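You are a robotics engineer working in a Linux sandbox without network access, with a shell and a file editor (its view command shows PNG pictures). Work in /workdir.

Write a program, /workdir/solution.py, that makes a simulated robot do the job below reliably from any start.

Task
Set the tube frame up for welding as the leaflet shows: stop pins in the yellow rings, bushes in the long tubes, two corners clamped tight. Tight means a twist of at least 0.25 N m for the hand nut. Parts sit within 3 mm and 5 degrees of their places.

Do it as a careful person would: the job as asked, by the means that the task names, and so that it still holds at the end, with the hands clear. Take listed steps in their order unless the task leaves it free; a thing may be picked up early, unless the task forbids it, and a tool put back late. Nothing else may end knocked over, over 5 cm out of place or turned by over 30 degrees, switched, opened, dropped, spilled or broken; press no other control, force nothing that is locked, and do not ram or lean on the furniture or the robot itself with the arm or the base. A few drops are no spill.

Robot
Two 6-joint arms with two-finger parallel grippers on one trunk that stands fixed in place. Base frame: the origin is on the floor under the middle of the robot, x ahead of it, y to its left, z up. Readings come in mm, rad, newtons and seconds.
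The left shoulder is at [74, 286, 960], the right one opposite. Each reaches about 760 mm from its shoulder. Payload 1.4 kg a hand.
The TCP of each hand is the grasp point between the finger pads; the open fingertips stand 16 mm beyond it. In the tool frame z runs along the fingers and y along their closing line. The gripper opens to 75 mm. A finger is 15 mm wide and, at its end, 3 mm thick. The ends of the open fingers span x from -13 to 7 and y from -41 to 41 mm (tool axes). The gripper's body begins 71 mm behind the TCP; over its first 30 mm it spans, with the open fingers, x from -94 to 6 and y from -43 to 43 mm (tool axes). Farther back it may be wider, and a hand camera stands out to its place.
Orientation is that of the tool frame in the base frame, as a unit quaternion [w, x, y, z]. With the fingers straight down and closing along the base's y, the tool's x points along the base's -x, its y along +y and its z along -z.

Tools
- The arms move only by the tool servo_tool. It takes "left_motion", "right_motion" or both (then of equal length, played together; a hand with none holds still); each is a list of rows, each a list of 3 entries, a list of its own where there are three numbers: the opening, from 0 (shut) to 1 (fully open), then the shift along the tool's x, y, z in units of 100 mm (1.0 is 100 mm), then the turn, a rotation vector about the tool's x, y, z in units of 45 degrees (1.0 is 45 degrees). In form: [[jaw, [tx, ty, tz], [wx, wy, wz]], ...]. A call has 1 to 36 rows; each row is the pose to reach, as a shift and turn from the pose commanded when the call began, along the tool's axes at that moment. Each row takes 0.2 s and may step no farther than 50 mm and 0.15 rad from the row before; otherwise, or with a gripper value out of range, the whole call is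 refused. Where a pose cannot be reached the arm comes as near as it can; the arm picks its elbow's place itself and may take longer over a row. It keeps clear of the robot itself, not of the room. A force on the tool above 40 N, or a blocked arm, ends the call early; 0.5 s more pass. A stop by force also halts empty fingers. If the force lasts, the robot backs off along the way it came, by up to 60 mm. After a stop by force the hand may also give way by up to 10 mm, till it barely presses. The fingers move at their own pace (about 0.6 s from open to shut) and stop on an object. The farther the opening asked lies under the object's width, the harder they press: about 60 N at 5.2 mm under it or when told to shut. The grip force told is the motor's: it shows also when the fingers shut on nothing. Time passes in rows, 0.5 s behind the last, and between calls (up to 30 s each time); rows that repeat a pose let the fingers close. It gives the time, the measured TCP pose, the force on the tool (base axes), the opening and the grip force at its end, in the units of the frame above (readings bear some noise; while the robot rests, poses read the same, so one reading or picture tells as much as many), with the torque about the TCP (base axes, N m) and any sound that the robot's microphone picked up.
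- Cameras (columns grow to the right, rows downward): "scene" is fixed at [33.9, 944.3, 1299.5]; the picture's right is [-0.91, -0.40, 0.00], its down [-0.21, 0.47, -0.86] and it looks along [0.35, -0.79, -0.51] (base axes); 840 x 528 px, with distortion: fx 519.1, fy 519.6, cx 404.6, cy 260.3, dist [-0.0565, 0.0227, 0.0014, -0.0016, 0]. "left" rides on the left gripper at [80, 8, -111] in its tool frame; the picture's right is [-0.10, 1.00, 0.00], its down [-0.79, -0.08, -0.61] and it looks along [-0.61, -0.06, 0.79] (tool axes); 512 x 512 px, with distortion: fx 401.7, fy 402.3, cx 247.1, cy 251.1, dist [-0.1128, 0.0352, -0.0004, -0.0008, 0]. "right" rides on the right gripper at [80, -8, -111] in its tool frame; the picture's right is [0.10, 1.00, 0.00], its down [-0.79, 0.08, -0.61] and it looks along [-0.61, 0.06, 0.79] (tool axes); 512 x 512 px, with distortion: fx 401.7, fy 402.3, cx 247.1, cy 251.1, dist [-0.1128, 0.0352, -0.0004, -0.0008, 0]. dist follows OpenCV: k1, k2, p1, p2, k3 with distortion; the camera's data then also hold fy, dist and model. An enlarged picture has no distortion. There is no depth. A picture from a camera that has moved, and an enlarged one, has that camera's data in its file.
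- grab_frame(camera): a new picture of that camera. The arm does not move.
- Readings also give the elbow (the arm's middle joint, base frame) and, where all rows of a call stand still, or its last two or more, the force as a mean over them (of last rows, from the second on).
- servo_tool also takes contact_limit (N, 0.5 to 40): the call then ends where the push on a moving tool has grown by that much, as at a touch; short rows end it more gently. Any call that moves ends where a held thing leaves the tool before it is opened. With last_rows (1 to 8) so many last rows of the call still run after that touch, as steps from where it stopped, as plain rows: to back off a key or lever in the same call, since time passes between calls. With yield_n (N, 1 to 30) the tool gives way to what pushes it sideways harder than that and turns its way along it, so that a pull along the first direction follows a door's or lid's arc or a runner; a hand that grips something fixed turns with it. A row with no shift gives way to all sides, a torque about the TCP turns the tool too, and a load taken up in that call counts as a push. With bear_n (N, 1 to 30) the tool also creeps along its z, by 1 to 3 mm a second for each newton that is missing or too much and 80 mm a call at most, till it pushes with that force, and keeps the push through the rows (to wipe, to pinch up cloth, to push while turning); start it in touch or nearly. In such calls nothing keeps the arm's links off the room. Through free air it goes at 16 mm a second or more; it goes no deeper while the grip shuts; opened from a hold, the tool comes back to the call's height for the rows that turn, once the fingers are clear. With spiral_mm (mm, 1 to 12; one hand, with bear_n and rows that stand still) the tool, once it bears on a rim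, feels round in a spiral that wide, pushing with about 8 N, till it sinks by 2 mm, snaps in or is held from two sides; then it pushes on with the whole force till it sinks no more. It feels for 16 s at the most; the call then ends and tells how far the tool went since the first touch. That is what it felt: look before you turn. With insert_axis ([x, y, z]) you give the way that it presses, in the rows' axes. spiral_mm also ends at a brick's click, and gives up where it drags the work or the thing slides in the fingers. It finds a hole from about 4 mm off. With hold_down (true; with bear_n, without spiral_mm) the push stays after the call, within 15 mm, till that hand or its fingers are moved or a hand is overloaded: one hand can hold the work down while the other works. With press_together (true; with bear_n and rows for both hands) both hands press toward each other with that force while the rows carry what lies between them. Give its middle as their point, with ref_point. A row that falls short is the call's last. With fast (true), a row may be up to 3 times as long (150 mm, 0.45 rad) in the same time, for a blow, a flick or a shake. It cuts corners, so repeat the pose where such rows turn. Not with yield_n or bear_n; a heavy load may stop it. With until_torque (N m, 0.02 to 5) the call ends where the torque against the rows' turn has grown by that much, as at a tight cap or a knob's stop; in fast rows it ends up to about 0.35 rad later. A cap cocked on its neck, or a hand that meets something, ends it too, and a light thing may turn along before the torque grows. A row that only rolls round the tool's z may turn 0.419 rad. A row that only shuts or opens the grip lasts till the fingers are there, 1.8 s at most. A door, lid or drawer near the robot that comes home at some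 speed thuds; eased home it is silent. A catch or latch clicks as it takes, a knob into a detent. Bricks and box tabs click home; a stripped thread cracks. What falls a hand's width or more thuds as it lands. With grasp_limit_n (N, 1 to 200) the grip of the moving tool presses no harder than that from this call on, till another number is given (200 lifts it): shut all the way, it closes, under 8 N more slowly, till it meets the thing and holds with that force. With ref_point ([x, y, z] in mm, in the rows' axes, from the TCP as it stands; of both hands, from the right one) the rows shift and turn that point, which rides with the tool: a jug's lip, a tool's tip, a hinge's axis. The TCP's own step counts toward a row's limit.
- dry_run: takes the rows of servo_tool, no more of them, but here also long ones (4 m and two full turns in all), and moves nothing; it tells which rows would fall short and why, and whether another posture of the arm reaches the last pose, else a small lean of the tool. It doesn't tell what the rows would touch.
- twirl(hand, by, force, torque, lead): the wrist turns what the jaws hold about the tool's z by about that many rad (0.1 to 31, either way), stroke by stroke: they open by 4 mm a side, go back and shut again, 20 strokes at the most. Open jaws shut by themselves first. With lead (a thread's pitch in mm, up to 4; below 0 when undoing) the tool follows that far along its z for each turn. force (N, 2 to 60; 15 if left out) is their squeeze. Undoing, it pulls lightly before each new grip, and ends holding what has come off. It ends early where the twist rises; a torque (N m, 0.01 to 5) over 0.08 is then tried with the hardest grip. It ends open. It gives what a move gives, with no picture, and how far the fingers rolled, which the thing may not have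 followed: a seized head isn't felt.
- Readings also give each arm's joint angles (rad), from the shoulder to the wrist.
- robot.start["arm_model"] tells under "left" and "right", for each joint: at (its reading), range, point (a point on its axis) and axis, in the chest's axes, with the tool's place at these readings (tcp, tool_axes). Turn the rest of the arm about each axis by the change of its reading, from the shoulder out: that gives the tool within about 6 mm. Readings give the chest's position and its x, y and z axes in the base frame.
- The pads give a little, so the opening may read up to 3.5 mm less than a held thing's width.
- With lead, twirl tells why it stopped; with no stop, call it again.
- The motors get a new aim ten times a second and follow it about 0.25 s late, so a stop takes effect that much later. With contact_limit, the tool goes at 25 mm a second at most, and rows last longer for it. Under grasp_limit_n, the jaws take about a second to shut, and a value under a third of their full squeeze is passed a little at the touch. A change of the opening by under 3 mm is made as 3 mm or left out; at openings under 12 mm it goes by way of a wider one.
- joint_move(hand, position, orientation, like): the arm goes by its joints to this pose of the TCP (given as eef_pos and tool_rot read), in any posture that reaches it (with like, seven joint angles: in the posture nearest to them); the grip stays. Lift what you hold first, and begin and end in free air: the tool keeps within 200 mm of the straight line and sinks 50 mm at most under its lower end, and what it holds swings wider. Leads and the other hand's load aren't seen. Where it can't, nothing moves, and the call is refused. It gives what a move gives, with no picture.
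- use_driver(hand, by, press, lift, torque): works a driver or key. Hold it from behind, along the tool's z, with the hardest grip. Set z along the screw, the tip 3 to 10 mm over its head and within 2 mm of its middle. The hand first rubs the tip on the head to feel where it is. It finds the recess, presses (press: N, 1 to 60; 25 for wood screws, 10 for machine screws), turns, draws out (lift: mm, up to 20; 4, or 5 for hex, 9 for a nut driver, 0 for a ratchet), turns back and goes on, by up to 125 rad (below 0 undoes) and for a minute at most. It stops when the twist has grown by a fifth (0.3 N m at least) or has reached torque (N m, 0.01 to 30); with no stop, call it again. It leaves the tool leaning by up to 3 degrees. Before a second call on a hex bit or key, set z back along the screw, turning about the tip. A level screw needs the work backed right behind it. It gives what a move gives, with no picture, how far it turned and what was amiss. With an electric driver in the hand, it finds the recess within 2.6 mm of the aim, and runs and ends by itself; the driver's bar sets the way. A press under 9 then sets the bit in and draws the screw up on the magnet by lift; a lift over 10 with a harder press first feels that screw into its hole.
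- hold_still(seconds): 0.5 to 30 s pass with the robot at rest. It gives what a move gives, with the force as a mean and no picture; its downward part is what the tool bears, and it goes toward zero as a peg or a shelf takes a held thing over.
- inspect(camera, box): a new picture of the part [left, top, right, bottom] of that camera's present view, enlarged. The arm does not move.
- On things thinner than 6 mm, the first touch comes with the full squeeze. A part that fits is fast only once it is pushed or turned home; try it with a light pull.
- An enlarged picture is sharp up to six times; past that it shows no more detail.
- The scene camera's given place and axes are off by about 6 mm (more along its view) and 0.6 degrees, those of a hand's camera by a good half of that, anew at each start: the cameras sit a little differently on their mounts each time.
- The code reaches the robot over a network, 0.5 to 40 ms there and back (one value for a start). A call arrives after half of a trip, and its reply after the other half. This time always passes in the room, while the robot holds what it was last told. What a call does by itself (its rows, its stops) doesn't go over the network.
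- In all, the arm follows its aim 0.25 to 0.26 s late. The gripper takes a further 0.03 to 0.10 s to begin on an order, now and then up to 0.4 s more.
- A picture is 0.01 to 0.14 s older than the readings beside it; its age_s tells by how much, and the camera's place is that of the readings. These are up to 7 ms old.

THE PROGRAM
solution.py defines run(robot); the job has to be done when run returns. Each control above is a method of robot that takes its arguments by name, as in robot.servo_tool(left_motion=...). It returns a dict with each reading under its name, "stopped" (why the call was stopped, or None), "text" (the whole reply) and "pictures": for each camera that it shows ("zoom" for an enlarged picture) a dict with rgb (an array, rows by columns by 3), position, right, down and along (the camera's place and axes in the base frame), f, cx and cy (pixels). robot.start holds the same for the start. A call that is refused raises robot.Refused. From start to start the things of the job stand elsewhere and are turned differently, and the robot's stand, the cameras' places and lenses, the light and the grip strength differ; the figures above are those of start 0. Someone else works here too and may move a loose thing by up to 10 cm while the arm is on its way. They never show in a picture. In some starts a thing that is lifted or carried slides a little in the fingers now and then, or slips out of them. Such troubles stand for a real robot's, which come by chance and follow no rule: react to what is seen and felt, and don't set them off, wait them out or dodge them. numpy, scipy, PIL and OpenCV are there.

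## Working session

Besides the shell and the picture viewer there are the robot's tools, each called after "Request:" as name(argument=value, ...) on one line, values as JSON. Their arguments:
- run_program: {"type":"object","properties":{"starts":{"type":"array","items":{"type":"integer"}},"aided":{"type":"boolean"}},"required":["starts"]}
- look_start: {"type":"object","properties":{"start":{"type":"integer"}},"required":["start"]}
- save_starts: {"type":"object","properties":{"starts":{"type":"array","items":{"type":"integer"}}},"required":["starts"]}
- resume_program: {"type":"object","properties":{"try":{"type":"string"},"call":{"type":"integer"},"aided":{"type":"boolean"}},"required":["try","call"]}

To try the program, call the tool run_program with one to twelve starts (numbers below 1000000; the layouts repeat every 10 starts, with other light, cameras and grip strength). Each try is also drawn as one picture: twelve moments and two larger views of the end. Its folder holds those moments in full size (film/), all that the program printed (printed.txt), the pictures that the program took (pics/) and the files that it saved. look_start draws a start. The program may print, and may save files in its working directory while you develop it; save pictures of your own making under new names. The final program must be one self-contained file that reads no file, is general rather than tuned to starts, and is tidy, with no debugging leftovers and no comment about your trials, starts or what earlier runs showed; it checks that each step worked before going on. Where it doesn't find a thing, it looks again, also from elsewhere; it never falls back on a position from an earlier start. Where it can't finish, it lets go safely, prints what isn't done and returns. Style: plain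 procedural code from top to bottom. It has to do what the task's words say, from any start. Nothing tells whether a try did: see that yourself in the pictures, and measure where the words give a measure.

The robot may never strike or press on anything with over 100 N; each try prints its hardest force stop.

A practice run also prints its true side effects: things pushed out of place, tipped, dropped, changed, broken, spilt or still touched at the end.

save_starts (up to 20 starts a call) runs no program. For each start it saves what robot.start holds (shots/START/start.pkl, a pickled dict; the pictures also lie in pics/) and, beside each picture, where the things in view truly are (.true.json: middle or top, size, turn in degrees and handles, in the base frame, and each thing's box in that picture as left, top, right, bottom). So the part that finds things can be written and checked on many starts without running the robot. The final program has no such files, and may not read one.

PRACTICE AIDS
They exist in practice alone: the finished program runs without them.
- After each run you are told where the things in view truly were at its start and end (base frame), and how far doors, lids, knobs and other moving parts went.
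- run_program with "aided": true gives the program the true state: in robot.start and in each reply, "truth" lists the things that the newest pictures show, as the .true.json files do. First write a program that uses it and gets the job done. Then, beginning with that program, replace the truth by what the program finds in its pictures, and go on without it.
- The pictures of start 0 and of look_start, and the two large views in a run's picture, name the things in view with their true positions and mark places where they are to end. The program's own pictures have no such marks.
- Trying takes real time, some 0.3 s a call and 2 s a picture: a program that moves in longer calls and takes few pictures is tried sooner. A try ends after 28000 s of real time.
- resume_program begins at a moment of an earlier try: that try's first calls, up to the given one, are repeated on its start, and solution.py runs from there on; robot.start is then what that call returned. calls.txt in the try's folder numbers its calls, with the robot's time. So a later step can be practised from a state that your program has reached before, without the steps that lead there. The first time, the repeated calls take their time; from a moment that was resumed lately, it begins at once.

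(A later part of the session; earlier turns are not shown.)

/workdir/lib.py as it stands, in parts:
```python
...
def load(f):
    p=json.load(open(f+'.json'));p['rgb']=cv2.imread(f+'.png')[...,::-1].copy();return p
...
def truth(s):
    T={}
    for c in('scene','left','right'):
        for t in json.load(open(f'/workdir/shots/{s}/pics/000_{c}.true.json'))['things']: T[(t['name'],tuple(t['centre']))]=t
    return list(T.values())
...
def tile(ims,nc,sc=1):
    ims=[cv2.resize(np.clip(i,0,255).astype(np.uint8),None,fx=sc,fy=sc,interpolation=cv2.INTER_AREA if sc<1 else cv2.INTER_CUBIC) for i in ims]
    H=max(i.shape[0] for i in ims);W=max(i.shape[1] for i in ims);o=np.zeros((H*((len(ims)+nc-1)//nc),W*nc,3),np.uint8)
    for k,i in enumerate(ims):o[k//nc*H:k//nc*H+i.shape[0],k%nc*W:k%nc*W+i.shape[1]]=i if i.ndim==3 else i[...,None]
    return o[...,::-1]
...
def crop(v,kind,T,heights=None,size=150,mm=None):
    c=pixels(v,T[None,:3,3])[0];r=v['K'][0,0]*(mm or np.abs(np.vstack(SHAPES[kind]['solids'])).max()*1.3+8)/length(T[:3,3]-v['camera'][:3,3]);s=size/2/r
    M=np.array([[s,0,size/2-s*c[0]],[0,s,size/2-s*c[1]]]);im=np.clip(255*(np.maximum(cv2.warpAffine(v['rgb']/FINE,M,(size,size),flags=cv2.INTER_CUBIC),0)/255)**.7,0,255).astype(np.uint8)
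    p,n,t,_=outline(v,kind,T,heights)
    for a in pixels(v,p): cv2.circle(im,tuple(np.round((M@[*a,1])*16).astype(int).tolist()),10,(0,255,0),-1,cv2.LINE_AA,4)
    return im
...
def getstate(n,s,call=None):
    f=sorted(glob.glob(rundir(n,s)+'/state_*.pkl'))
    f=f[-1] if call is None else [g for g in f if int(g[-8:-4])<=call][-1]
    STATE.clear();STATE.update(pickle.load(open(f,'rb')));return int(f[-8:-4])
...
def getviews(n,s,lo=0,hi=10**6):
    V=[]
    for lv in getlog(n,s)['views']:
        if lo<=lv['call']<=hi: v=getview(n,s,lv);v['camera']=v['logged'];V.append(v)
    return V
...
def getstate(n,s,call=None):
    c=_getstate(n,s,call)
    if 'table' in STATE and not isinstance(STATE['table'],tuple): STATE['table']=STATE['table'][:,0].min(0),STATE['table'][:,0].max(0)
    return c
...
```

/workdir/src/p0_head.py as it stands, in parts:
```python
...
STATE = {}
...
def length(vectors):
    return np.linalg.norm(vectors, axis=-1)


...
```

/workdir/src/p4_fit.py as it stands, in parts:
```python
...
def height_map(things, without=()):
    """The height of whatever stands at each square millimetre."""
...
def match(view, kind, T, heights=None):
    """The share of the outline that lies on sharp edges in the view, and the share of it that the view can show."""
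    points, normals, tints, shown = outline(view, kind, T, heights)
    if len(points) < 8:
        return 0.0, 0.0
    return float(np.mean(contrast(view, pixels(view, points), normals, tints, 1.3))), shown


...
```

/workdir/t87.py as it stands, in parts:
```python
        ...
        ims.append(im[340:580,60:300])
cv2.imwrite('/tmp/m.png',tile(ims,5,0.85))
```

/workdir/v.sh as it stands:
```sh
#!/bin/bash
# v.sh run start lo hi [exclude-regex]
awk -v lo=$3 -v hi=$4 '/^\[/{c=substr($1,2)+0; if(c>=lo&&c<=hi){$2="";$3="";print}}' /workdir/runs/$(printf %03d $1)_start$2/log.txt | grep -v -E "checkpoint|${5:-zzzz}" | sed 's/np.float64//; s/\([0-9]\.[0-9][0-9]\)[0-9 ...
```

```bash
cd /workdir; cat lib.py; cat mont.py; ls runs/025_start32/pics | sed -n 95,135p | tr '\n' ' '; python3 - <<'E'
import pickle
T=pickle.load(open('/workdir/runs/025_start32/truth.pkl','rb'))
for c in sorted(T):
    if 335<c<600:
        t=T[c]; t=t['things'] if isinstance(t,dict) else t or []
        for x in t:
            if 'pin' in x['name'] and x['centre'][2]<765: print(c,x['name'],x['centre'],x.get('yaw'),x.get('tilt'))
E
```

```text
import pickle,json,glob,time,sys,os
for _f in sorted(glob.glob('/workdir/src/p*.py')): exec(compile(open(_f).read(),_f,'exec'))
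np.set_printoptions(precision=2,suppress=True,linewidth=220)
def tcp(r,h):
    w,x,y,z=r[h+'_tool_rot'];T=shift(r[h+'_eef_pos']);T[:3,:3]=Rotation.from_quat([x,y,z,w]).as_matrix();return T
def mk(p,R):
    T=shift(p);T[:3,:3]=R;return T
def load(f):
    p=json.load(open(f+'.json'));p['rgb']=cv2.imread(f+'.png')[...,::-1].copy();return p
def readcam(p):
    R=np.stack([p['right'],p['down'],p['along']],1);u,_,v=np.linalg.svd(R);return mk(p['position'],u@v)
def truth(s):
    T={}
    for c in('scene','left','right'):
        for t in json.load(open(f'/workdir/shots/{s}/pics/000_{c}.true.json'))['things']: T[(t['name'],tuple(t['centre']))]=t
    return list(T.values())
def kind_of(n): return n if 'tube' in n else n.split()[-1]
def tile(ims,nc,sc=1):
    ims=[cv2.resize(np.clip(i,0,255).astype(np.uint8),None,fx=sc,fy=sc,interpolation=cv2.INTER_AREA if sc<1 else cv2.INTER_CUBIC) for i in ims]
    H=max(i.shape[0] for i in ims);W=max(i.shape[1] for i in ims);o=np.zeros((H*((len(ims)+nc-1)//nc),W*nc,3),np.uint8)
    for k,i in enumerate(ims):o[k//nc*H:k//nc*H+i.shape[0],k%nc*W:k%nc*W+i.shape[1]]=i if i.ndim==3 else i[...,None]
    return o[...,::-1]
def loadv(s):
    S,V=pickle.load(open(f'/tmp/v{s}.pkl','rb'));STATE.clear();STATE.update(S)
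    return V
def mosaic(V,z,x0=-420,x1=420,y0=-760,y1=760,cell=1.5,best=True):
    xs=np.arange(x1,x0,-cell);ys=np.arange(y1,y0,-cell);P=np.stack(np.broadcast_arrays(xs[:,None],ys[None],z+0.),-1);acc=0;W=0
    for v in V:
        uv=pixels(v,P);d=P-v['camera'][:3,3];w=visible(v,uv)*(-d[...,2]/length(d))**(12 if best else 1)*(d@v['camera'][:3,2]>0)
        acc=acc+w[...,None]*colours_at(v,uv);W=W+w
    return acc/np.maximum(W,1e-12)[...,None]
PLATE={0:(480,100),1:(380,-200),2:(530,50),3:(480,100),4:(530,50),5:(430,100),6:(480,100),7:(380,-200),8:(480,100),9:(530,50)}
def draw(v,kind,T,heights=None,im=None,sc=1,col=(0,255,0)):
    p,n,t,_=outline(v,kind,T,heights)
    for a in pixels(v,p): cv2.circle(im,tuple(np.round(((a+.5)*sc-.5)*16).astype(int)),12,col,-1,cv2.LINE_AA,4)
def crop(v,kind,T,heights=None,size=150,mm=None):
    c=pixels(v,T[None,:3,3])[0];r=v['K'][0,0]*(mm or np.abs(np.vstack(SHAPES[kind]['solids'])).max()*1.3+8)/length(T[:3,3]-v['camera'][:3,3]);s=size/2/r
    M=np.array([[s,0,size/2-s*c[0]],[0,s,size/2-s*c[1]]]);im=np.clip(255*(np.maximum(cv2.warpAffine(v['rgb']/FINE,M,(size,size),flags=cv2.INTER_CUBIC),0)/255)**.7,0,255).astype(np.uint8)
    p,n,t,_=outline(v,kind,T,heights)
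    for a in pixels(v,p): cv2.circle(im,tuple(np.round((M@[*a,1])*16).astype(int).tolist()),10,(0,255,0),-1,cv2.LINE_AA,4)
    return im
def fileview(f,h='right',width=75):
    p=load(f);return make_view(h,p,unchain(inverse(shoulder(h))@readcam(p)@inverse(MOUNT[h])),0.,width)
def snap_to(v,k,T0,H=None,r=12,gap=3.):
    p,n,ti,_=outline(v,k,T0,H);d=np.stack(np.meshgrid(np.arange(-r,r+.1,1.),np.arange(-r,r+.1,1.),[0]),-1).reshape(-1,3)
    return shift(d[contrast(v,pixels(v,p+d[:,None]),n,ti,gap).mean(1).argmax()])@T0
def rundir(n,s): return '/workdir/runs/%03d_start%d'%(n,s)
def getstate(n,s,call=None):
    f=sorted(glob.glob(rundir(n,s)+'/state_*.pkl'))
    f=f[-1] if call is None else [g for g in f if int(g[-8:-4])<=call][-1]
    STATE.clear();STATE.update(pickle.load(open(f,'rb')));return int(f[-8:-4])
def getlog(n,s):
    L=pickle.load(open(rundir(n,s)+'/log.pkl','rb'))
    for i,v in enumerate(L['views']): v.setdefault('index',i+1-len(L['views']))
    return L
def getview(n,s,lv):
    f=sorted([g for g in glob.glob(rundir(n,s)+'/pics/*.png') if '/000_' not in g],key=lambda g:int(os.path.basename(g).split('_')[0]))[lv['index']-1][:-4]
    v=make_view(lv['hand'],load(f),lv['q'],lv['drive'],lv['width']);v['call']=lv['call'];v['model']=v['camera'];v['logged']=lv['camera'];return v
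def versus(s,things):
    TR=truth(s%10);o={}
    for p in things:
        k=p['kind'];tr=[t for t in TR if kind_of(t['name'])==k];c=p['T'][:3,3]+[*PLATE[s%10],774];t=min(tr,key=lambda t:length(t['centre']-c)) if tr else None
        e=length(t['centre']-c) if t else 99
        o.setdefault(k,[]).append('%.2f:%s%s'%(p.get('score',0),'%.0f'%e if e<20 else '(%d,%d)'%tuple(p['T'][:2,3]),'' if p['T'][2,2]>.9 else 'L%.1f'%p['T'][2,2])+('!' if e<20 and (t['tilt']>5)!=(p['T'][2,2]<.9) else ''))
    return ' | '.join(k[:5]+' '+' '.join(v) for k,v in o.items())
def getviews(n,s,lo=0,hi=10**6):
    V=[]
    for lv in getlog(n,s)['views']:
        if lo<=lv['call']<=hi: v=getview(n,s,lv);v['camera']=v['logged'];V.append(v)
    return V
def pic(v): return np.clip(255*(np.maximum(v['rgb']/FINE,0)/255)**.7,0,255).astype(np.uint8)
_getstate=getstate
def getstate(n,s,call=None):
    c=_getstate(n,s,call)
    if 'table' in STATE and not isinstance(STATE['table'],tuple): STATE['table']=STATE['table'][:,0].min(0),STATE['table'][:,0].max(0)
    return c
_getstate2=getstate
def getstate(n,s,call=None):
    c=_getstate2(n,s,call);STATE.setdefault('empty',[]);STATE.setdefault('drags',[]);return c
import sys
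from PIL import Image
out=sys.argv[1]; nc=int(sys.argv[2]); sc=float(sys.argv[3]); fs=sys.argv[4:]
ims=[Image.open(f).convert('RGB') for f in fs]
ims=[i.resize((int(i.width*sc),int(i.height*sc)),Image.LANCZOS) for i in ims]
w=max(i.width for i in ims); h=max(i.height for i in ims)
W=Image.new('RGB',(w*nc,h*((len(ims)+nc-1)//nc)))
from PIL import ImageDraw
for k,i in enumerate(ims):
    ImageDraw.Draw(i).text((3,3),fs[k].split('/')[-1],fill=(255,0,255))
    W.paste(i,((k%nc)*w,(k//nc)*h))
W.save(out)
1109_left.json 1109_left.png 1128_left.json 1128_left.png 112_right.json 112_right.png 1142_left.json 1142_left.png 1144_left.json 1144_left.png 114_right.json 114_right.png 1154_left.json 1154_left.png 1175_left.json 1175_left.png 1184_left.json 1184_left.png 1186_left.json 1186_left.png 118_right.json 118_right.png 1190_left.json 1190_left.png 1192_left.json 1192_left.png 1194_left.json 1194_left.png 1196_left.json 1196_left.png 1208_left.json 1208_left.png 1210_left.json 1210_left.png 1213_left.json 1213_left.png 1215_left.json 1215_left.png 1217_left.json 1217_left.png 1219_left.json 342 stop pin [357.0, -77.0, 752.0] 149.0 90
346 stop pin [357.0, -77.0, 752.0] 149.0 90
348 stop pin [357.0, -77.0, 752.0] 149.0 90
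350 stop pin [357.0, -77.0, 752.0] 149.0 90
356 stop pin [357.0, -77.0, 752.0] 149.0 90
373 stop pin [355.0, -76.0, 752.0] 121.0 90
376 stop pin [355.0, -76.0, 752.0] 121.0 90
382 stop pin [355.0, -76.0, 752.0] 121.0 90
384 stop pin [355.0, -76.0, 752.0] 121.0 90
388 stop pin [355.0, -76.0, 752.0] 121.0 90
391 stop pin [355.0, -76.0, 752.0] 121.0 90
393 stop pin [355.0, -76.0, 752.0] 121.0 90
395 stop pin [355.0, -76.0, 752.0] 121.0 90
399 stop pin [355.0, -76.0, 752.0] 121.0 90
401 stop pin [355.0, -76.0, 752.0] 121.0 90
403 stop pin [355.0, -76.0, 752.0] 121.0 90
405 stop pin [355.0, -76.0, 752.0] 121.0 90
409 stop pin [355.0, -76.0, 752.0] 121.0 90
411 stop pin [355.0, -76.0, 752.0] 121.0 90
414 stop pin [355.0, -76.0, 752.0] 121.0 90
416 stop pin [355.0, -76.0, 752.0] 121.0 90
419 stop pin [355.0, -76.0, 752.0] 121.0 90
424 stop pin [355.0, -76.0, 752.0] 121.0 90
429 stop pin [355.0, -76.0, 752.0] 121.0 90
431 stop pin [355.0, -76.0, 752.0] 121.0 90
434 stop pin [355.0, -76.0, 752.0] 121.0 90
436 stop pin [355.0, -76.0, 752.0] 121.0 90
438 stop pin [355.0, -76.0, 752.0] 121.0 90
440 stop pin [355.0, -76.0, 752.0] 121.0 90
445 stop pin [355.0, -76.0, 752.0] 121.0 90
449 stop pin [355.0, -76.0, 752.0] 121.0 90
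451 stop pin [355.0, -76.0, 752.0] 121.0 90
455 stop pin [355.0, -76.0, 752.0] 121.0 90
457 stop pin [355.0, -76.0, 752.0] 121.0 90
459 stop pin [355.0, -76.0, 752.0] 121.0 90
461 stop pin [355.0, -76.0, 752.0] 121.0 90
463 stop pin [355.0, -76.0, 752.0] 121.0 90
465 stop pin [355.0, -76.0, 752.0] 121.0 90
471 stop pin [355.0, -76.0, 752.0] 121.0 90
473 stop pin [355.0, -76.0, 752.0] 121.0 90
475 stop pin [355.0, -76.0, 752.0] 121.0 90
480 stop pin [355.0, -76.0, 752.0] 121.0 90
482 stop pin [355.0, -76.0, 752.0] 121.0 90
486 stop pin [355.0, -76.0, 752.0] 121.0 90
488 stop pin [355.0, -76.0, 752.0] 121.0 90
494 stop pin [355.0, -76.0, 752.0] 121.0 90
496 stop pin [355.0, -76.0, 752.0] 121.0 90
498 stop pin [355.0, -76.0, 752.0] 121.0 90
502 stop pin [355.0, -76.0, 752.0] 121.0 90
504 stop pin [355.0, -76.0, 752.0] 121.0 90
507 stop pin [355.0, -76.0, 752.0] 121.0 90
509 stop pin [355.0, -76.0, 752.0] 121.0 90
511 stop pin [355.0, -76.0, 752.0] 121.0 90
513 stop pin [355.0, -76.0, 752.0] 121.0 90
515 stop pin [355.0, -76.0, 752.0] 121.0 90
517 stop pin [355.0, -76.0, 752.0] 121.0 90
522 stop pin [355.0, -76.0, 752.0] 121.0 90
524 stop pin [355.0, -76.0, 752.0] 121.0 90
526 stop pin [355.0, -76.0, 752.0] 121.0 90
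531 stop pin [355.0, -76.0, 752.0] 121.0 90
533 stop pin [355.0, -76.0, 752.0] 121.0 90
537 stop pin [355.0, -76.0, 752.0] 121.0 90
539 stop pin [355.0, -76.0, 752.0] 121.0 90
545 stop pin [355.0, -76.0, 752.0] 121.0 90
547 stop pin [355.0, -76.0, 752.0] 121.0 90
549 stop pin [355.0, -76.0, 752.0] 121.0 90
553 stop pin [355.0, -76.0, 752.0] 121.0 90
555 stop pin [355.0, -76.0, 752.0] 121.0 90
557 stop pin [355.0, -76.0, 752.0] 121.0 90
559 stop pin [355.0, -76.0, 752.0] 121.0 90
561 stop pin [355.0, -76.0, 752.0] 121.0 90
563 stop pin [355.0, -76.0, 752.0] 121.0 90
565 stop pin [355.0, -76.0, 752.0] 121.0 90
580 stop pin [355.0, -76.0, 752.0] 121.0 90
588 stop pin [355.0, -76.0, 752.0] 121.0 90
592 stop pin [355.0, -76.0, 752.0] 121.0 90
595 stop pin [355.0, -76.0, 752.0] 121.0 90
598 stop pin [355.0, -76.0, 752.0] 121.0 90
```

```bash
cd /workdir; cat > t88.py <<'E'
from lib import *
getstate(25,32,373)
V=getviews(25,32,340,600)
pin=[t for t in STATE['things'] if t['kind']=='pin' and length(t['T'][:2,3]-[-175,-127])<10][0]
H=height_map(STATE['things'],[pin])
ims=[]
for v in V:
    m=match(v,'pin',pin['T'],H)
    if m[1]>.3 and len(ims)<32:
        im=crop(v,'pin',pin['T'],H,150,50);cv2.putText(im,'%d %.2f'%(v['call'],m[0]),(2,12),0,.45,(255,255,0));ims.append(im)
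cv2.imwrite('/tmp/m.png',tile(ims,8))
E
python3 t88.py
```

```text
(no output)
```

View /tmp/m.png

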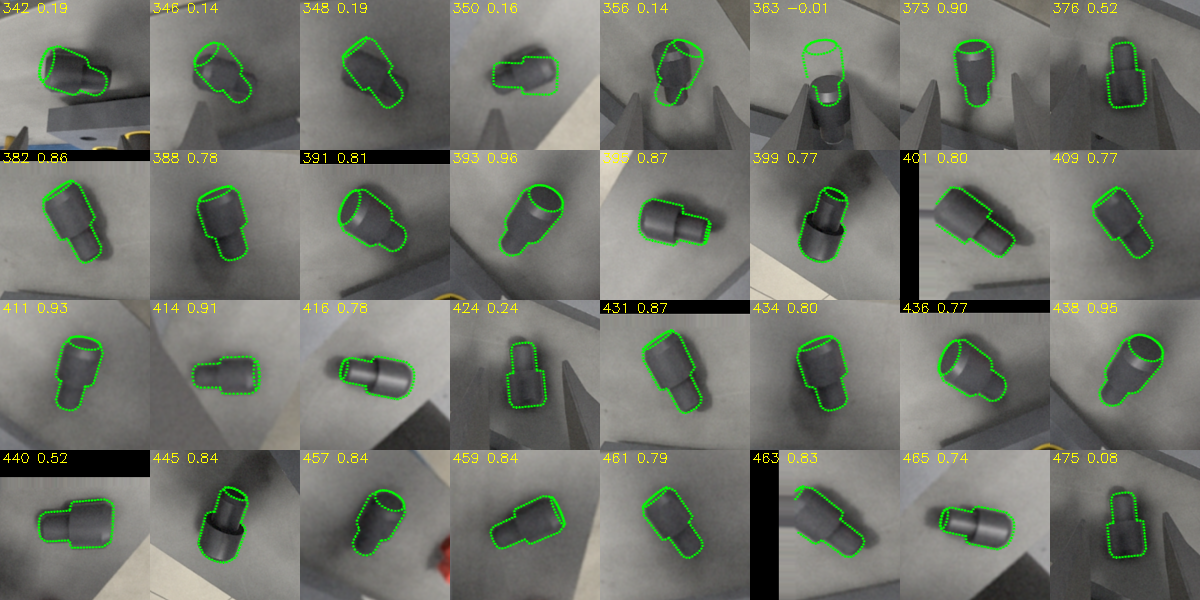

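```bash
cd /workdir; grep -h -E " seen " runs/02[2345]_start*/log.txt | awk '{k=$5; s=$6; if(k=="long"||k=="short"){s=$7}; b=int(s*10); c[k" "b]++} END{for(x in c) print x, c[x]}' | sort -k1,1 -k2,2n | awk '{printf "%s:%s=%s  ",$1,$2,$3} END{print ""}'; grep -E " seen [a-z ]* (0\.[0-5]|-)" runs/02[2345]_start*/log.txt | cut -c1-130; echo; grep -E " PUT [a-z ]* (0\.[0-4]|-)" runs/02[2345]_start*/log.txt | cut -c1-130; cat src/p3_see.py | sed -n 1,75p
```

```text
bar:1=1  bar:3=2  bar:5=2  bar:7=1  bar:8=9  bar:9=47  bar:10=66  bush:1=1  bush:6=1  bush:7=2  bush:8=5  bush:9=37  bush:10=27  long:0=1  long:2=1  long:3=1  long:5=3  long:6=1  long:8=3  long:9=10  long:10=200  long:11=16  nut:0=1  nut:8=1  nut:9=22  nut:10=35  pin:0=4  pin:1=5  pin:2=4  pin:3=5  pin:5=5  pin:6=6  pin:7=25  pin:8=77  pin:9=191  pin:10=127  short:0=1  short:3=1  short:4=5  short:5=4  short:6=3  short:7=4  short:8=6  short:9=13  short:10=164  short:11=1  washer:0=1  washer:6=1  washer:7=2  washer:8=4  washer:9=25  washer:10=32  washer:11=2  
runs/022_start50/log.txt:[310 541s 54:18] seen pin 0.55 [-0.   -0.21  0.  ] [-0.84  4.43 -0.24]
runs/022_start52/log.txt:[296 566s 55:14] seen pin 0.29 [-0. -0. -0.] [-6.19 -3.54 -2.73]
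runs/022_start52/log.txt:[452 909s 03:35] seen pin 0.13 [-0. -0.  0.] [ 1.3   5.91 -2.6 ]
runs/022_start52/log.txt:[497 1037s 06:24] seen pin 0.08 [-0. -0.  0.] [ 3.06  0.88 -0.48]
runs/022_start52/log.txt:[510 1064s 06:55] seen pin 0.33 [-0.  0. -0.] [10.58  3.15  1.18]
runs/022_start53/log.txt:[418 782s 00:16] seen pin 0.39 [-0.    0.63  0.  ] [-3.59  0.54  1.03]
runs/022_start57/log.txt:[130 229s 47:20] seen pin 0.12 [ 0. -0. -0.] [1.18 8.53 1.36]
runs/022_start58/log.txt:[744 1213s 09:48] seen washer 0.0 [ 0. -0.  0.] [-8.92 -7.22 -1.  ]
runs/022_start59/log.txt:[509 786s 00:45] seen bush 0.14 [0. 0. 0.] [-5.39 -8.63 -3.83]
runs/023_start61/log.txt:[645 1038s 16:54] seen nut 0.09 [-0.    0.    4.31] [-3.01  3.81  0.08]
runs/023_start64/log.txt:[92 181s 00:04] seen pin 0.09 [ 0. -0.  0.] [-6.49 -7.84 -1.1 ]
runs/023_start65/log.txt:[252 435s 05:21] seen pin 0.0 [-0.  0. -0.] [5.16 8.82 2.62]
runs/023_start66/log.txt:[191 350s 04:23] seen pin 0.15 [0. 0. 0.] [-5.62  7.35 -3.19]
runs/023_start66/log.txt:[395 792s 12:16] seen pin 0.52 [0.   4.76 0.  ] [2.15 0.64 1.97]
runs/023_start67/log.txt:[380 593s 08:33] seen long tube 0.56 [-0.   -0.   -0.04] [-0.01 -0.42 -0.22]
runs/024_start73/log.txt:[293 525s 10:56] seen pin 0.58 [-0.   -0.19 -0.  ] [ 3.06 -1.24 -2.03]
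runs/024_start73/log.txt:[366 667s 13:54] seen pin 0.53 [-0.   0.1  0. ] [-0.57  0.27  0.01]
runs/024_start76/log.txt:[244 391s 08:33] seen pin 0.1 [-0.  0.  0.] [ 4.06 10.86  3.68]
runs/024_start77/log.txt:[444 714s 14:51] seen short tube 0.43 [ 0.   -0.   -1.68] [0.32 2.84 0.26]
runs/024_start78/log.txt:[316 541s 11:45] seen pin 0.52 [-0.   -4.72  0.  ] [-2.24 -0.29 -1.23]
runs/025_start30/log.txt:[126 215s 02:18] seen pin 0.05 [ 0. -0.  0.] [-2.74  6.04 -1.16]
runs/025_start30/log.txt:[1462 2477s 52:46] seen bar 0.37 [0.02 0.08 0.58] [ 0.72 -9.75 -3.16]
runs/025_start30/log.txt:[1487 2527s 53:42] seen bar 0.57 [-0.    0.    0.15] [-0.38  0.17 -1.04]
runs/025_start31/log.txt:[916 1842s 37:44] seen short tube 0.46 [-0.    0.19 -0.05] [3.26 2.87 0.61]
runs/025_start31/log.txt:[944 1914s 39:30] seen short tube 0.58 [1.49 3.96 0.18] [-1.51 -0.87  0.61]
runs/025_start31/log.txt:[1007 2052s 42:42] seen short tube 0.47 [-0.   -0.   -0.06] [ 6.93 -3.52 -0.52]
runs/025_start32/log.txt:[376 622s 09:56] seen pin 0.37 [-0.    1.49  0.  ] [ 1.44 -2.08  0.13]
runs/025_start32/log.txt:[424 741s 12:11] seen pin 0.37 [-0.   -4.87 -0.  ] [-0.14 -9.57 -0.47]
runs/025_start32/log.txt:[475 867s 15:06] seen pin 0.35 [-0.    0.97  0.  ] [ 1.14 -6.61 -0.62]
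runs/025_start32/log.txt:[526 1016s 18:25] seen pin 0.27 [ 0.    2.32 -0.  ] [ 1.39 -5.53  0.21]
runs/025_start33/log.txt:[844 1416s 28:25] seen short tube 0.35 [0.   0.   1.24] [-1.75  6.53  1.02]
runs/025_start34/log.txt:[158 275s 02:38] seen pin 0.2 [-0. -0.  0.] [-4.68 -5.82  2.41]
runs/025_start34/log.txt:[481 795s 13:04] seen long tube 0.22 [-0.    0.    0.08] [ 3.48 -0.94  0.56]
runs/025_start34/log.txt:[585 933s 16:41] seen long tube 0.09 [ 0.04 -0.67  0.01] [-7.96  7.02  0.75]
runs/025_start34/log.txt:[1479 2505s 52:34] seen bar 0.33 [ 0.1  -2.79 -0.6 ] [-4.27  1.77 -0.69]
runs/025_start35/log.txt:[313 538s 09:10] seen long tube 0.37 [-0.   -0.    0.32] [ 1.36 -9.8  -0.02]
runs/025_start35/log.txt:[366 640s 11:02] seen long tube 0.57 [-0.   -0.01 -0.  ] [-4.94 10.22 -4.02]
runs/025_start35/log.txt:[753 1415s 27:53] seen short tube 0.5 [-0.11  0.33 -1.92] [4.82 3.56 1.97]
runs/025_start35/log.txt:[1005 1976s 40:15] seen short tube 0.58 [ 0.    0.   -0.02] [ 9.79  8.68 -7.21]
runs/025_start36/log.txt:[185 317s 04:13] seen pin 0.28 [ 0. -0.  0.] [-3.14 -1.2  -1.15]
runs/025_start37/log.txt:[441 792s 13:43] seen long tube 0.55 [-0.   -0.13 -0.31] [9.67 2.19 0.16]
runs/025_start37/log.txt:[585 1033s 19:03] seen short tube -0.0 [-0.   -0.    0.08] [-2.5   8.02  0.03]
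runs/025_start37/log.txt:[1048 1893s 38:41] seen bar 0.52 [-0.01 -1.99  1.43] [-1.44 -0.52  0.65]
runs/025_start38/log.txt:[124 252s 02:49] seen pin 0.12 [ 0. -0. -0.] [4.27 1.68 0.34]
runs/025_start38/log.txt:[885 1733s 34:15] seen short tube 0.57 [ 0.  -1.5  0. ] [-7.14  5.3  -1.2 ]
runs/025_start38/log.txt:[972 1944s 38:57] seen short tube 0.43 [-0.    0.   -0.09] [ 1.01  6.57 -1.07]
runs/025_start38/log.txt:[1011 2028s 41:05] seen short tube 0.49 [ 0.    0.   -1.94] [-6.31 -5.42 -1.8 ]
runs/025_start39/log.txt:[1223 2224s 44:13] seen bar 0.14 [-0.67 -8.71  1.31] [ 5.57  1.33 -0.8 ]

runs/022_start55/log.txt:[172 289s 48:10] PUT pin 0.26 [-0.  0.  0.] [ 2.99 11.11  1.45]
runs/023_start66/log.txt:[236 463s 06:41] PUT pin -0.02 [-0. -0. -0.] [3.54 9.48 1.77]
runs/023_start66/log.txt:[262 505s 07:28] PUT pin 0.32 [-0. -0. -0.] [-4.35  1.17 -0.61]
runs/023_start68/log.txt:[200 315s 03:29] PUT pin 0.42 [-0.  0.  0.] [-1.98 -2.07 -0.75]
runs/024_start73/log.txt:[234 408s 08:35] PUT pin 0.35 [-0. -0.  0.] [8.73 6.51 4.42]
runs/024_start75/log.txt:[180 310s 06:51] PUT pin 0.32 [0. 0. 0.] [4.4  9.17 0.31]
runs/024_start77/log.txt:[253 412s 08:11] PUT pin 0.1 [ 0. -0.  0.] [-11.87 -10.65  -3.76]
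runs/025_start32/log.txt:[155 268s 02:59] PUT pin 0.41 [-0. -0.  0.] [-3.4   0.42  0.07]
runs/025_start32/log.txt:[588 1155s 21:20] PUT pin 0.4 [-0.    0.93 -0.  ] [-5.08  1.62 -6.78]
runs/025_start32/log.txt:[763 1509s 28:47] PUT long tube 0.47 [ 0.   -0.   -0.63] [-5.24  8.27 -3.95]
runs/025_start32/log.txt:[862 1696s 33:01] PUT long tube 0.49 [-0.    0.    0.13] [ 4.04 -3.19  0.07]
runs/025_start32/log.txt:[1187 2192s 45:19] PUT short tube 0.3 [ 0.   -0.    0.17] [ 7.    5.65 -0.23]
runs/025_start32/log.txt:[1221 2250s 46:37] PUT short tube 0.41 [-0.  -0.  -0.4] [-2.07 12.16  2.2 ]
runs/025_start33/log.txt:[304 508s 08:28] PUT pin 0.44 [-0.    4.88  0.  ] [-1.48  0.21 -3.03]
runs/025_start33/log.txt:[409 687s 12:06] PUT long tube 0.37 [ 0.  -0.  -0.9] [6.61 4.79 2.36]
runs/025_start33/log.txt:[791 1334s 26:45] PUT long tube 0.34 [ 0.   -0.   -0.36] [ 1.91 -7.38 -0.87]
runs/025_start33/log.txt:[1090 1848s 38:26] PUT short tube 0.47 [ 0.   -0.   -1.27] [ 6.   -0.    0.05]
runs/025_start35/log.txt:[270 455s 07:29] PUT pin 0.26 [-0.  0. -0.] [-5.24 -0.84 -1.28]
runs/025_start35/log.txt:[1353 2605s 53:51] PUT bar 0.39 [ 0.   -0.   -0.41] [-0.9  -0.94 -0.24]
runs/025_start36/log.txt:[882 1576s 30:46] PUT short tube 0.42 [-0.    0.    0.07] [4.27 3.61 0.32]
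runs/025_start38/log.txt:[218 387s 05:39] PUT pin 0.17 [-0.  0. -0.] [-4.36 -3.42 -1.55]
runs/025_start39/log.txt:[847 1538s 28:43] PUT short tube 0.24 [ 0.   -0.   -0.11] [9.34 3.36 2.24]
# ---------------------------------------------------------------- pictures

FINE = np.float32(64)


def make_view(hand, picture, q, drive, width):
    """A picture without distortion, with the camera's pose and the mask of what the hand itself hides."""
    rgb = picture['rgb'].astype(np.float32)
    K = np.array([[picture['f'], 0, picture['cx']], [0, picture.get('fy', picture['f']), picture['cy']], [0, 0, 1]])
    free = np.ones(rgb.shape[:2], np.uint8)
    if 'dist' in picture:
        wider = K + [[0, 0, 24], [0, 0, 24], [0, 0, 0]]
        maps = cv2.initUndistortRectifyMap(K, np.array(picture['dist']), None, wider, (560, 560), cv2.CV_32FC1)
        rgb = cv2.remap(rgb, *maps, cv2.INTER_CUBIC, borderMode=cv2.BORDER_REPLICATE)
        free, K = cv2.remap(free, *maps, cv2.INTER_NEAREST), wider
    rgb = cv2.GaussianBlur(rgb, (0, 0), 0.7)
    grain = np.median(length(rgb[40:-43:3, 40:-40:3] - rgb[43:-40:3, 40:-40:3])) / 3 ** 0.5
    view = dict(hand=hand, rgb=np.uint16(rgb.clip(0) * FINE), grain=grain, K=K, frame=free,
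                q=q, drive=drive, width=width)
    place_view(view)
    return view


def place_view(view):
    hand = view['hand']
    view['camera'] = true_tool(hand, view['q'], view['drive']) @ mount(hand)
    hidden = 1 - view['frame']
    for solid in finger_solids(view['width']) + [box((-95, 8), (-65, 65), (-80, -68))]:
        corners = pixels(view, solid, mount(hand))
        cv2.fillConvexPoly(hidden, cv2.convexHull(np.round(corners).astype(np.int32)), 1)
    grow = 2 * round(view['K'][0, 0] / 130) + 1
    view['free'] = 1 - cv2.dilate(hidden, np.ones((grow, grow), np.uint8), borderValue=1)


def pixels(view, points, camera=None):
    camera = view['camera'] if camera is None else camera
    seen = (points - camera[:3, 3]) @ camera[:3, :3] @ view['K'].T
    return seen[..., :2] / np.maximum(seen[..., 2:], 5)


def on_plane(view, uv, z, camera=None):
    camera = view['camera'] if camera is None else camera
    rays = np.c_[uv, np.ones(len(uv))] @ inverse(view['K']).T @ camera[:3, :3].T
    return camera[:3, 3] + rays * (z - camera[2, 3]) / np.minimum(rays[:, 2:], -1e-3)


def sample(image, uv, mode=cv2.INTER_LINEAR):
    if not uv.size:
        return np.zeros(uv.shape[:-1] + image.shape[2:])
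    flat = np.clip(uv, -9, 9999).astype(np.float32).reshape(-1, uv.shape[-2], 2)
    return cv2.remap(image, flat, None, mode).reshape(uv.shape[:-1] + image.shape[2:])


def colours_at(view, uv, mode=cv2.INTER_LINEAR):
    return sample(view['rgb'], uv, mode) / FINE


def visible(view, uv):
    return sample(view['free'], uv, cv2.INTER_NEAREST) > 0


def steepest(falls, offsets, liking=1.0):
    """Where each row of falls peaks, between its samples, and how high."""
    best = (falls * liking)[..., 1:-1].argmax(-1)[..., None] + 1
    before, peak, after = (np.take_along_axis(falls, best + k, -1)[..., 0] for k in (-1, 0, 1))
    between = np.clip(0.5 * (after - before) / np.maximum(2 * peak - before - after, 1e-6), -0.5, 0.5)
    return offsets[best[..., 0]] + between * (offsets[1] - offsets[0]), peak


# ---------------------------------------------------------------- the plate, and the arms' errors from it

def dark_spots(view):
    """Middles of round dark spots, and whether yellow surrounds each."""
    rgb = view['rgb'] / FINE
    grey = rgb @ BRIGHT
```

```bash
cd /workdir; cat src/p7_move.py
```

```text
# ---------------------------------------------------------------- moving the arms

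def note(reply):
    """Keep the readings, with those of the joints and of the tool merged into one set of joint angles."""
    for hand in SIDE:
        q = np.array(reply[hand + '_joint angles'])[[0, 1, 3, 4, 5, 6]]
        if hand == 'left':
            q = q * [-1, 1, 1, 1, -1, -1] + [0, 0, 0, 0, np.pi, 0]
        tool = shift(reply[hand + '_eef_pos'])
        tool[:3, :3] = Rotation.from_quat(np.roll(reply[hand + '_tool_rot'], -1)).as_matrix()
        noise = np.array([0.2, 0.2, 0.2, 0.001, 0.001, 0.001]) / 0.0007
        miss, effect = step_of(inverse(shoulder(hand) @ chain(q)[-1]) @ tool) / noise, slopes(q) / noise[:, None]
        STATE[hand].update(read=q + np.linalg.solve(effect.T @ effect + np.eye(6), effect.T @ miss),
                           width=reply[hand + '_width'], torque=np.array(reply[hand + '_ft_torque']))


def drive(hand):
    return np.tanh((STATE[hand]['command'] - STATE[hand]['read']) / 0.003)


def tool_now(hand):
    return true_tool(hand, STATE[hand]['read'], drive(hand))


def jump(hand, q):
    """Go to q by the joints. After a stop this also makes the arm's command known again."""
    q = within_range(q)
    T = shoulder(hand) @ chain(q)[-1]
    note(STATE['robot'].joint_move(hand=hand, position=T[:3, 3].tolist(),
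                                   orientation=np.roll(Rotation.from_matrix(T[:3, :3]).as_quat(), 1).tolist()))
    STATE[hand].update(command=q, lost=False)


def play(hand, commands, **limits):
    """Send one row for each set of joint angles. A stop is an error unless limits asked for one."""
    arm, commands = STATE[hand], within_range(commands)
    steps = step_of(inverse(chain(arm['command'])[-1]) @ chain(commands)[-1])
    rows = [[arm['jaw'] / 75, (step[:3] / 100).tolist(), (step[3:] / (45 * DEG)).tolist()] for step in steps]
    reply = STATE['robot'].servo_tool(**{hand + '_motion': rows}, **limits)
    note(reply)
    log_move(hand, commands, reply)  # DBG
    arm['command'] = commands[-1]
    if reply['stopped']:
        arm.update(command=arm['read'], lost=True)
        if not limits:
            raise RuntimeError(f"the {hand} arm stopped: {reply['stopped']}")
    return reply['stopped']


def set_jaw(hand, opening):
    STATE[hand]['jaw'] = min(opening, 75)
    play(hand, np.array([STATE[hand]['command']] * 2))


def steer(hand, path, pace=1.0, **limits):
    """Make the motors follow the path, starting and ending gently. The command leads each of them by what it
    lately lagged in that direction. Gives the way in which each joint moved last."""
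    arm = STATE[hand]
    last, way, commands = arm['read'], np.zeros(6), [arm['command']]
    for q in path:
        moved = abs(q - last) > 0.25 * DEG
        way, last = np.where(moved, np.sign(q - last), way), np.where(moved, q, last)
        commands.append(q + np.select([way > 0, way < 0], arm['leads'], arm['command'] - arm['read']))
    commands = within_range(commands)
    tools = chain(commands)[-1]
    steps = step_of(inverse(tools[:-1]) @ tools[1:])
    efforts = np.max([length(steps[:, :3]) / 44, length(steps[:, 3:]) / 0.135,
                      abs(np.diff(commands, axis=0)).max(1) / 0.16], 0)
    ends = np.r_[0, np.cumsum(efforts / pace + 1e-9)]
    pieces = int(ends[-1] / min(30, 19 / pace)) + 1
    count = int(ends[-1] / pieces) + 4
    speeds = np.minimum(1, np.minimum(np.arange(1, count + 1) / 2, np.arange(count, 0, -1) / 4))
    for piece in range(pieces):
        at = (piece + np.cumsum(speeds) / speeds.sum()) * ends[-1] / pieces
        if play(hand, np.stack([np.interp(at, ends, column) for column in commands.T], 1), **limits):
            break
    return way


def settle(hand):
    """Wait while the arm lags more than it should and still moves, as it does after it was stretched far."""
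    arm = STATE[hand]
    for _ in range(3):
        before, lag = arm['read'], arm['command'] - arm['read']
        if abs(lag - lag.clip(arm['leads'][1], arm['leads'][0])).max() < 0.5 * DEG:
            return
        play(hand, arm['command'][None])
        say('  settled', (lag - lag.clip(arm['leads'][1], arm['leads'][0])) / DEG, (arm['read'] - before) / DEG)  # DBG
        if abs(arm['read'] - before).max() < 0.15 * DEG:
            return


def learn_leads(hand, way, share, spill):
    """After a move through free air, take up a share of the lag that was not foreseen; spill is the share that
    goes to the other direction, as after a change of place or load."""
    arm = STATE[hand]
    settle(hand)
    news = np.select([way > 0, way < 0], arm['command'] - arm['read'] - arm['leads']).clip(-2 * DEG, 2 * DEG)
    arm['leads'] = arm['leads'] + news * np.where([way > 0, way < 0], share, spill)
    half = np.clip((arm['leads'][0] - arm['leads'][1]) / 2, 0.5 * FRICTION_LAG, 1.5 * FRICTION_LAG)
    arm['leads'] = np.where([way < 0, way > 0], arm['leads'][::-1] + [2 * half, -2 * half], arm['leads'])


def line(start, end):
    step = step_of(inverse(start) @ end)
    return start @ pose_of(np.linspace(0, 1, int(length(step * [1, 1, 1, 100, 100, 100])) + 3)[1:, None] * step)


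def glide(hand, stations, pace=0.25, point=10 * Z, **limits):
    """Move straight through the stations. A joint with next to no way to go would stick, so it is left where it
    is. The others make up for it, and for any that is at its end, at the given point of the tool."""
    arm, stations = STATE[hand], [tool_now(hand), *stations]
    poses = np.concatenate([line(start, end) for start, end in zip(stations, stations[1:])])
    path = joints_for(hand, poses, drive(hand))
    moving = abs(path - arm['read']).max(0) > 0.7 * DEG
    if not moving.any():
        return np.zeros(6)
    way = np.where(moving, np.sign(path[-1] - arm['read']), drive(hand))
    wanted, weights = np.where(moving, path, arm['read']), np.array([1, 1, 1, 30, 30, 30])
    path = np.where(moving, within_range(wanted), wanted)
    for q, pose, free in zip(path, poses, moving & (path == wanted)):
        for _ in range(1 if (free == moving).all() else 3):
            miss = step_of(inverse(true_tool(hand, q, way) @ shift(point)) @ pose @ shift(point)) * weights
            effect = slopes(q)
            effect[:3] += np.cross(effect[3:].T, point).T
            effect *= weights[:, None] * free
            q += np.linalg.solve(effect.T @ effect + 400 * np.eye(6), effect.T @ miss)
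    return steer(hand, path, pace, **limits)


def levers(hand, q, point):
    """How the point of the tool moves with each joint, per rad."""
    effect = slopes(q)
    return true_tool(hand, q)[:3, :3] @ (effect[:3] + np.cross(effect[3:].T, point).T)


def pressing(hand, path, point, force):
    """The path with each joint so far ahead that the point of the tool pushes with the force, in newtons."""
    return np.array([q + force @ levers(hand, q, point) / STIFFNESS for q in path])


def relax(hand):
    """Stop pushing on whatever the hand touches."""
    arm = STATE[hand]
    play(hand, np.linspace(arm['command'], arm['read'] + arm['leads'].mean(0), 5)[1:])


def gap_between(goal, tool, point):
    return carry(goal, [point])[0] - carry(tool, [point])[0]


def gap_to(hand, goal, point):
    return gap_between(goal, tool_now(hand), point)


def trim(hand, goal, point, tolerance, span=0, slant=Z):
    """Bring the point of the tool to its place in the goal pose by small moves of elbow and wrist, which stick least.
    tolerance is (across, along slant); a wrong turn about the vertical counts as it does at the distance span."""
    arm = STATE[hand]
    for _ in range(7):
        now, miss = tool_now(hand), gap_to(hand, goal, point)
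        angle = step_of(goal @ inverse(now))[5]
        miss = np.r_[miss - slant * np.clip(miss[2], -tolerance[1], tolerance[1]), span * angle]
        say('  trim', miss, (arm['command'] - arm['read']) / DEG)  # DBG
        if length(miss) < tolerance[0]:
            return
        effect = np.vstack([levers(hand, arm['read'], point), span * now[2, :3] @ slopes(arm['read'])[3:]])
        effect *= [0, 0, abs(miss[2]) > 0.3, 1, 1, span > 0]
        change = np.linalg.solve(effect.T @ effect + 200 * np.eye(6), effect.T @ miss).clip(-2 * DEG, 2 * DEG)
        change *= abs(change) * length(effect.T) > 0.4
        if not change.any():
            return
        slack = np.select([change > 0, change < 0], arm['leads'] - arm['command'] + arm['read'])
        play(hand, (arm['command'] + 0.8 * change + 0.55 * slack * (slack * change > 0))[None])


def shove(hand, goal, point, span, weight):
    """Slide what the hand grips until the point of the tool is at its place in the goal pose. The hand takes some
    of the weight, pushes and twists harder step by step, and eases off as the part yields. The links give a little."""
    arm, twist, way = STATE[hand], 0.0, 0.0
    former_gap, former_angle = gap_to(hand, goal, point) * [1, 1, 0], step_of(goal @ inverse(tool_now(hand)))[5]
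    force = 0.15 * weight * former_gap / max(1.5, length(former_gap))
    for _ in range(22):
        now, q = tool_now(hand), arm['read']
        gap, angle = gap_to(hand, goal, point) * [1, 1, 0], step_of(goal @ inverse(now))[5]
        miss = gap + 0.25 * force
        say('  shove', miss[:2], angle / DEG, force, twist, (arm['command'] - q) / DEG, gap_to(hand, goal, point)[2])  # DBG
        if length(np.r_[miss, span * angle]) < 0.55 or length(force) > 1.5 + 0.6 * weight:
            return
        force, heading = force + 0.28 * (gap - former_gap), unit(miss)
        force = 0.7 * force + 0.3 * max(force @ heading, 0) * heading + 0.19 * miss / max(1, length(miss) / 2.5)
        twist += 7000 * (np.clip(angle, -0.03, 0.03) + angle - former_angle)
        former_gap, former_angle = gap, angle
        change = joints_for(hand, shift(miss) @ about(carry(now, [point])[0], angle) @ now) - joints_for(hand, now)
        torques = (force + 0.4 * weight * Z) @ levers(hand, q, point) + twist * now[2, :3] @ slopes(q)[3:]
        way = 0.5 * way + 0.4 * np.tanh(change / (0.1 * DEG))
        lead = arm['leads'].mean(0) + way * (arm['leads'][0] - arm['leads'][1]) / 2
        play(hand, (q + torques / STIFFNESS + lead)[None])


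def approach(hand, goal, point, tolerance, span=0):
    learn_leads(hand, glide(hand, [goal], 0.3, point), 0.4, 0.2)
    trim(hand, goal, point, tolerance, span)


def rise(hand, height):
    way = glide(hand, [shift(height * Z) @ tool_now(hand)], 0.4)
    if STATE[hand]['lost']:
        jump(hand, STATE[hand]['read'])
    elif height > 25:
        learn_leads(hand, way, 0.5, 0.4)


def hand_points(hand):
    """Points on the hand and on what it holds, in the tool's frame."""
    arm, held = STATE[hand], STATE[hand]['held']
    points = [BODY, finger_points(max(arm['width'], arm['jaw']), 0)]
    return np.vstack(points + ([carry(arm['grip'], part_points(held['kind']))] if held else []))


def travel(hand, goal, jaw=None):
    """Go to the joint angles in an arch over everything, once the other arm is out of the way."""
    arm, other = STATE[hand], STATE[[name for name in SIDE if name != hand][0]]
    if not other['parked']:
        park(other['name'])
    jaw = arm['jaw'] if jaw is None else min(jaw, 75)
    if overlap(height_map(STATE['things']), tool_now(hand), finger_points(0, arm['width'] / 2), 5) < 0:
        arm['jaw'] = jaw
    heights, points = widen(height_map(STATE['things'], [arm['held']]), 18).clip(TALLEST - 5), hand_points(hand)
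    share = np.linspace(0, 1, 61)[:, None]
    tools = true_tool(hand, arm['read'] + share * (goal - arm['read']))
    inward = (arm_base(hand, arm['errors'])[:3, 3] - tools[:, :3, 3]) * [1, 1, 0]
    routes = []
    for pull in (0, -50, 40, 90, 150):
        pulled = shift(inward / length(inward)[:, None] * pull * np.sin(np.pi * share)) @ tools
        lift = overlap(heights, pulled, points, 15).clip(0)
        lift = np.minimum(np.maximum.accumulate(lift), np.maximum.accumulate(lift[::-1])[::-1])
        way = np.r_[0, np.cumsum(length(np.diff(pulled[:, :3, 3], axis=0)))]
        lift = np.maximum(0, (lift - 0.8 * np.maximum(0, abs(way - way[:, None]) - 10)).max(1))
        over = shift(lift[:, None] * Z) @ pulled
        path = joints_for(hand, np.concatenate([line(tools[0], over[0]), over, line(over[-1], tools[-1])]))
        reached = true_tool(hand, within_range(joints_for(hand, over)))
        faults = overlap(heights, reached, points, 10).clip(0) + crowding(hand, reached)
        routes.append((lift.max() + 0.5 * abs(pull) + 20 * faults.max(), path))
    path = min(routes, key=lambda route: route[0])[1]
    arm['parked'] = False
    way = steer(hand, path + np.linspace(0, 1, len(path))[:, None] * (goal - path[-1]), 0.7 if arm['held'] else 1.0)
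    if abs(arm['command'] - arm['read']).max() > 5 * DEG:
        jump(hand, goal)
    else:
        learn_leads(hand, way, 0.5, 0.4)
    if arm['jaw'] != jaw:
        set_jaw(hand, jaw)


def polar(hand, degrees, radius, height, tilt):
    """Joint angles for a hand that points outward from its shoulder, turned by the degrees to its own side."""
    return unchain(spin(Z, degrees * DEG * SIDE[hand]) @ downward([radius, 0, height - 960], 0, tilt * DEG))


def park(hand):
    travel(hand, polar(hand, 55, 270, 1000, 3))
    STATE[hand]['parked'] = True
```

```bash
cd /workdir; python3 - <<'E'
from lib import *
for s in (2,12):
    print([(t['name'],t['centre'],t['tilt']) for t in truth(s) if 'pin' in t['name']])
print(sorted(set(t['name'] for t in truth(2))))
T=pickle.load(open('/workdir/runs/025_start32/truth.pkl','rb'))
seen={}
for c in sorted(T):
    if c<660:
        t=T[c]; t=t['things'] if isinstance(t,dict) else t or []
        for x in t:
            if 'pin' in x['name']:
                k=(tuple(np.round((np.array(x['centre'])-[530,50,774])/4)*4),x['tilt'])
                seen.setdefault(k,[]).append(c)
for k,v in seen.items(): print([int(a) for a in k[0]],k[1],v[0],v[-1])
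E
./v.sh 25 32 80 290 'dip|pushed|sight|grip|closed|checkpoint|trim|settled' 200
```

```text
[('stop pin', [509.0, -140.0, 760.0], 0), ('stop pin', [340.0, -217.0, 760.0], 0), ('stop pin', [490.0, -321.0, 760.0], 0), ('stop pin', [441.0, -304.0, 760.0], 0), ('stop pin', [481.0, -388.0, 760.0], 0), ('stop pin', [700.0, -324.0, 760.0], 0), ('stop pin', [782.0, -404.0, 752.0], 90), ('stop pin', [464.0, -218.0, 760.0], 0)]
[('stop pin', [509.0, -140.0, 760.0], 0), ('stop pin', [340.0, -217.0, 760.0], 0), ('stop pin', [490.0, -321.0, 760.0], 0), ('stop pin', [441.0, -304.0, 760.0], 0), ('stop pin', [481.0, -388.0, 760.0], 0), ('stop pin', [700.0, -324.0, 760.0], 0), ('stop pin', [782.0, -404.0, 752.0], 90), ('stop pin', [464.0, -218.0, 760.0], 0)]
['bronze bush', 'clamp bar', 'long tube', 'short tube', 'stop pin', 'thick washer']
[-20, -192, -16] 0 0 246
[-192, -268, -16] 0 0 118
[-40, -372, -16] 0 0 141
[-88, -352, -16] 0 0 167
[-48, -440, -16] 0 0 189
[168, -376, -16] 0 0 212
[252, -456, -24] 90 0 291
[-64, -268, -16] 0 0 96
[-52, -144, 48] 1 102 102
[-48, -148, 0] 0 116 657
[-104, -100, 48] 2 124 124
[-100, -100, 0] 0 139 657
[48, -148, 48] 1 147 147
[48, -152, 0] 0 155 657
[-104, 96, 44] 1 174 174
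[-100, 100, 0] 0 187 657
[96, -104, 44] 1 195 195
[100, -100, 0] 0 210 657
[-56, 152, 48] 1 226 226
[-52, 152, 16] 1 231 231
[-48, 152, 0] 0 244 657
[-104, -48, 52] 2 254 254
[-100, -48, 0] 0 263 266
[48, 160, 40] 2 273 273
[48, 152, 0] 0 287 657
[200, -488, -24] 90 301 308
[188, -484, -24] 90 316 323
[-176, -120, 0] 90 334 334
[-172, -128, -24] 90 342 356
[-168, -120, 8] 92 363 363
[-176, -128, -24] 90 373 657
[93 MOVE pin [ -65.73 -267.02 -13.5 ] [ -50. -150.] right 0.2 [9/0>9/0 gaps [8, 8]]
[96 seen pin 0.86 [-0. -0. -0.] [-0.73 -2.57 -1.05]
[116 PUT pin 0.87 [ 0. -0. 0.] [ 0.5 0.34 -1.04]
[116 MOVE pin [-189.54 -267.7 -13.5 ] [-100. -100.] right 0.2 [9/0>9/0 gaps [8, 8]]
[118 seen pin 0.88 [ 0. -0. -0.] [-0.79 0.99 -1.15]
[139 PUT pin 0.86 [-0. -0. -0.] [ 0.56 -0.14 -0.85]
[139 MOVE pin [ -40.34 -370.28 -13.5 ] [ 50. -150.] right 0.9 [19/0>20/0 gaps [8, 8]]
[141 seen pin 0.81 [-0. -0. -0.] [ 0.94 -1.82 -1.19]
[155 PUT pin 0.41 [-0. -0. 0.] [-3.4 0.42 0.07]
[155 MISHAP a pin is not where it was left
[165 REVIEWED 3 {} [('pin', (0.81), array([ 171., -373., -14.]), array([-0., 0., 1.]))]
[165 MOVE pin [ -87.72 -353.69 -13.5 ] [-100. 100.] right 1.4 [29/0>29/0 gaps [8, 8]]
[167 seen pin 0.95 [0. 0. 0.] [-1.93 -1.42 -1.21]
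[187 PUT pin 0.81 [ 0. 0. -0.] [ 0.54 0.65 -0.43]
[187 MOVE pin [ -47.59 -437.69 -13.5 ] [ 100. -100.] right 2.1 [37/0>38/0 gaps [8, 8]]
[189 seen pin 1.04 [ 0. -0. -0.] [-2.35 -2.12 -0.65]
[210 PUT pin 1.01 [ 0. 0. -0.] [ 0.51 -0.08 -0.09]
[210 MOVE pin [ 170.62 -372.84 -13.5 ] [-50. 150.] right 3.5 [50/0>50/0 gaps [8, 8]]
[212 seen pin 0.99 [ 0. -0. 0.] [ 1.6 -2.46 -0.57]
[231 MISS 0 [2.71 0.65] -2.93 news [ 0.34 0.14 -0.5 ]
[244 PUT pin 0.9 [-0. -0. -0.] [ 0.96 1.86 -0.66]
[244 MOVE pin [ -20.91 -190.13 -13.5 ] [-100. -50.] right 3.7 [10/0>9/0 gaps [5, 8]]
[246 seen pin 0.94 [ 0. -0. -0.] [ 0.3 -0.45 -1.27]
[263 PUT pin 0.9 [ 0. -0. 0.] [ 0.71 -0.07 -0.33]
[263 MOVE pin [-100. -50. 1.5] [ 50. 150.] left 0.6 [-9/0>-9/0 gaps [8, 8]]
[266 seen pin 0.86 [ 0. -0. 0.] [ 0.44 0.04 -0.09]
[287 PUT pin 0.58 [-0. 0. -0.] [-1.91 -3.09 0.34]
[287 DRAG pin [ 250.84 -454.14 -22. ] [-0.19 -0.98 -0. ] right 11.79 8.54 8 [-77.94 -45. 0. ] [340. 65. 75.]
```

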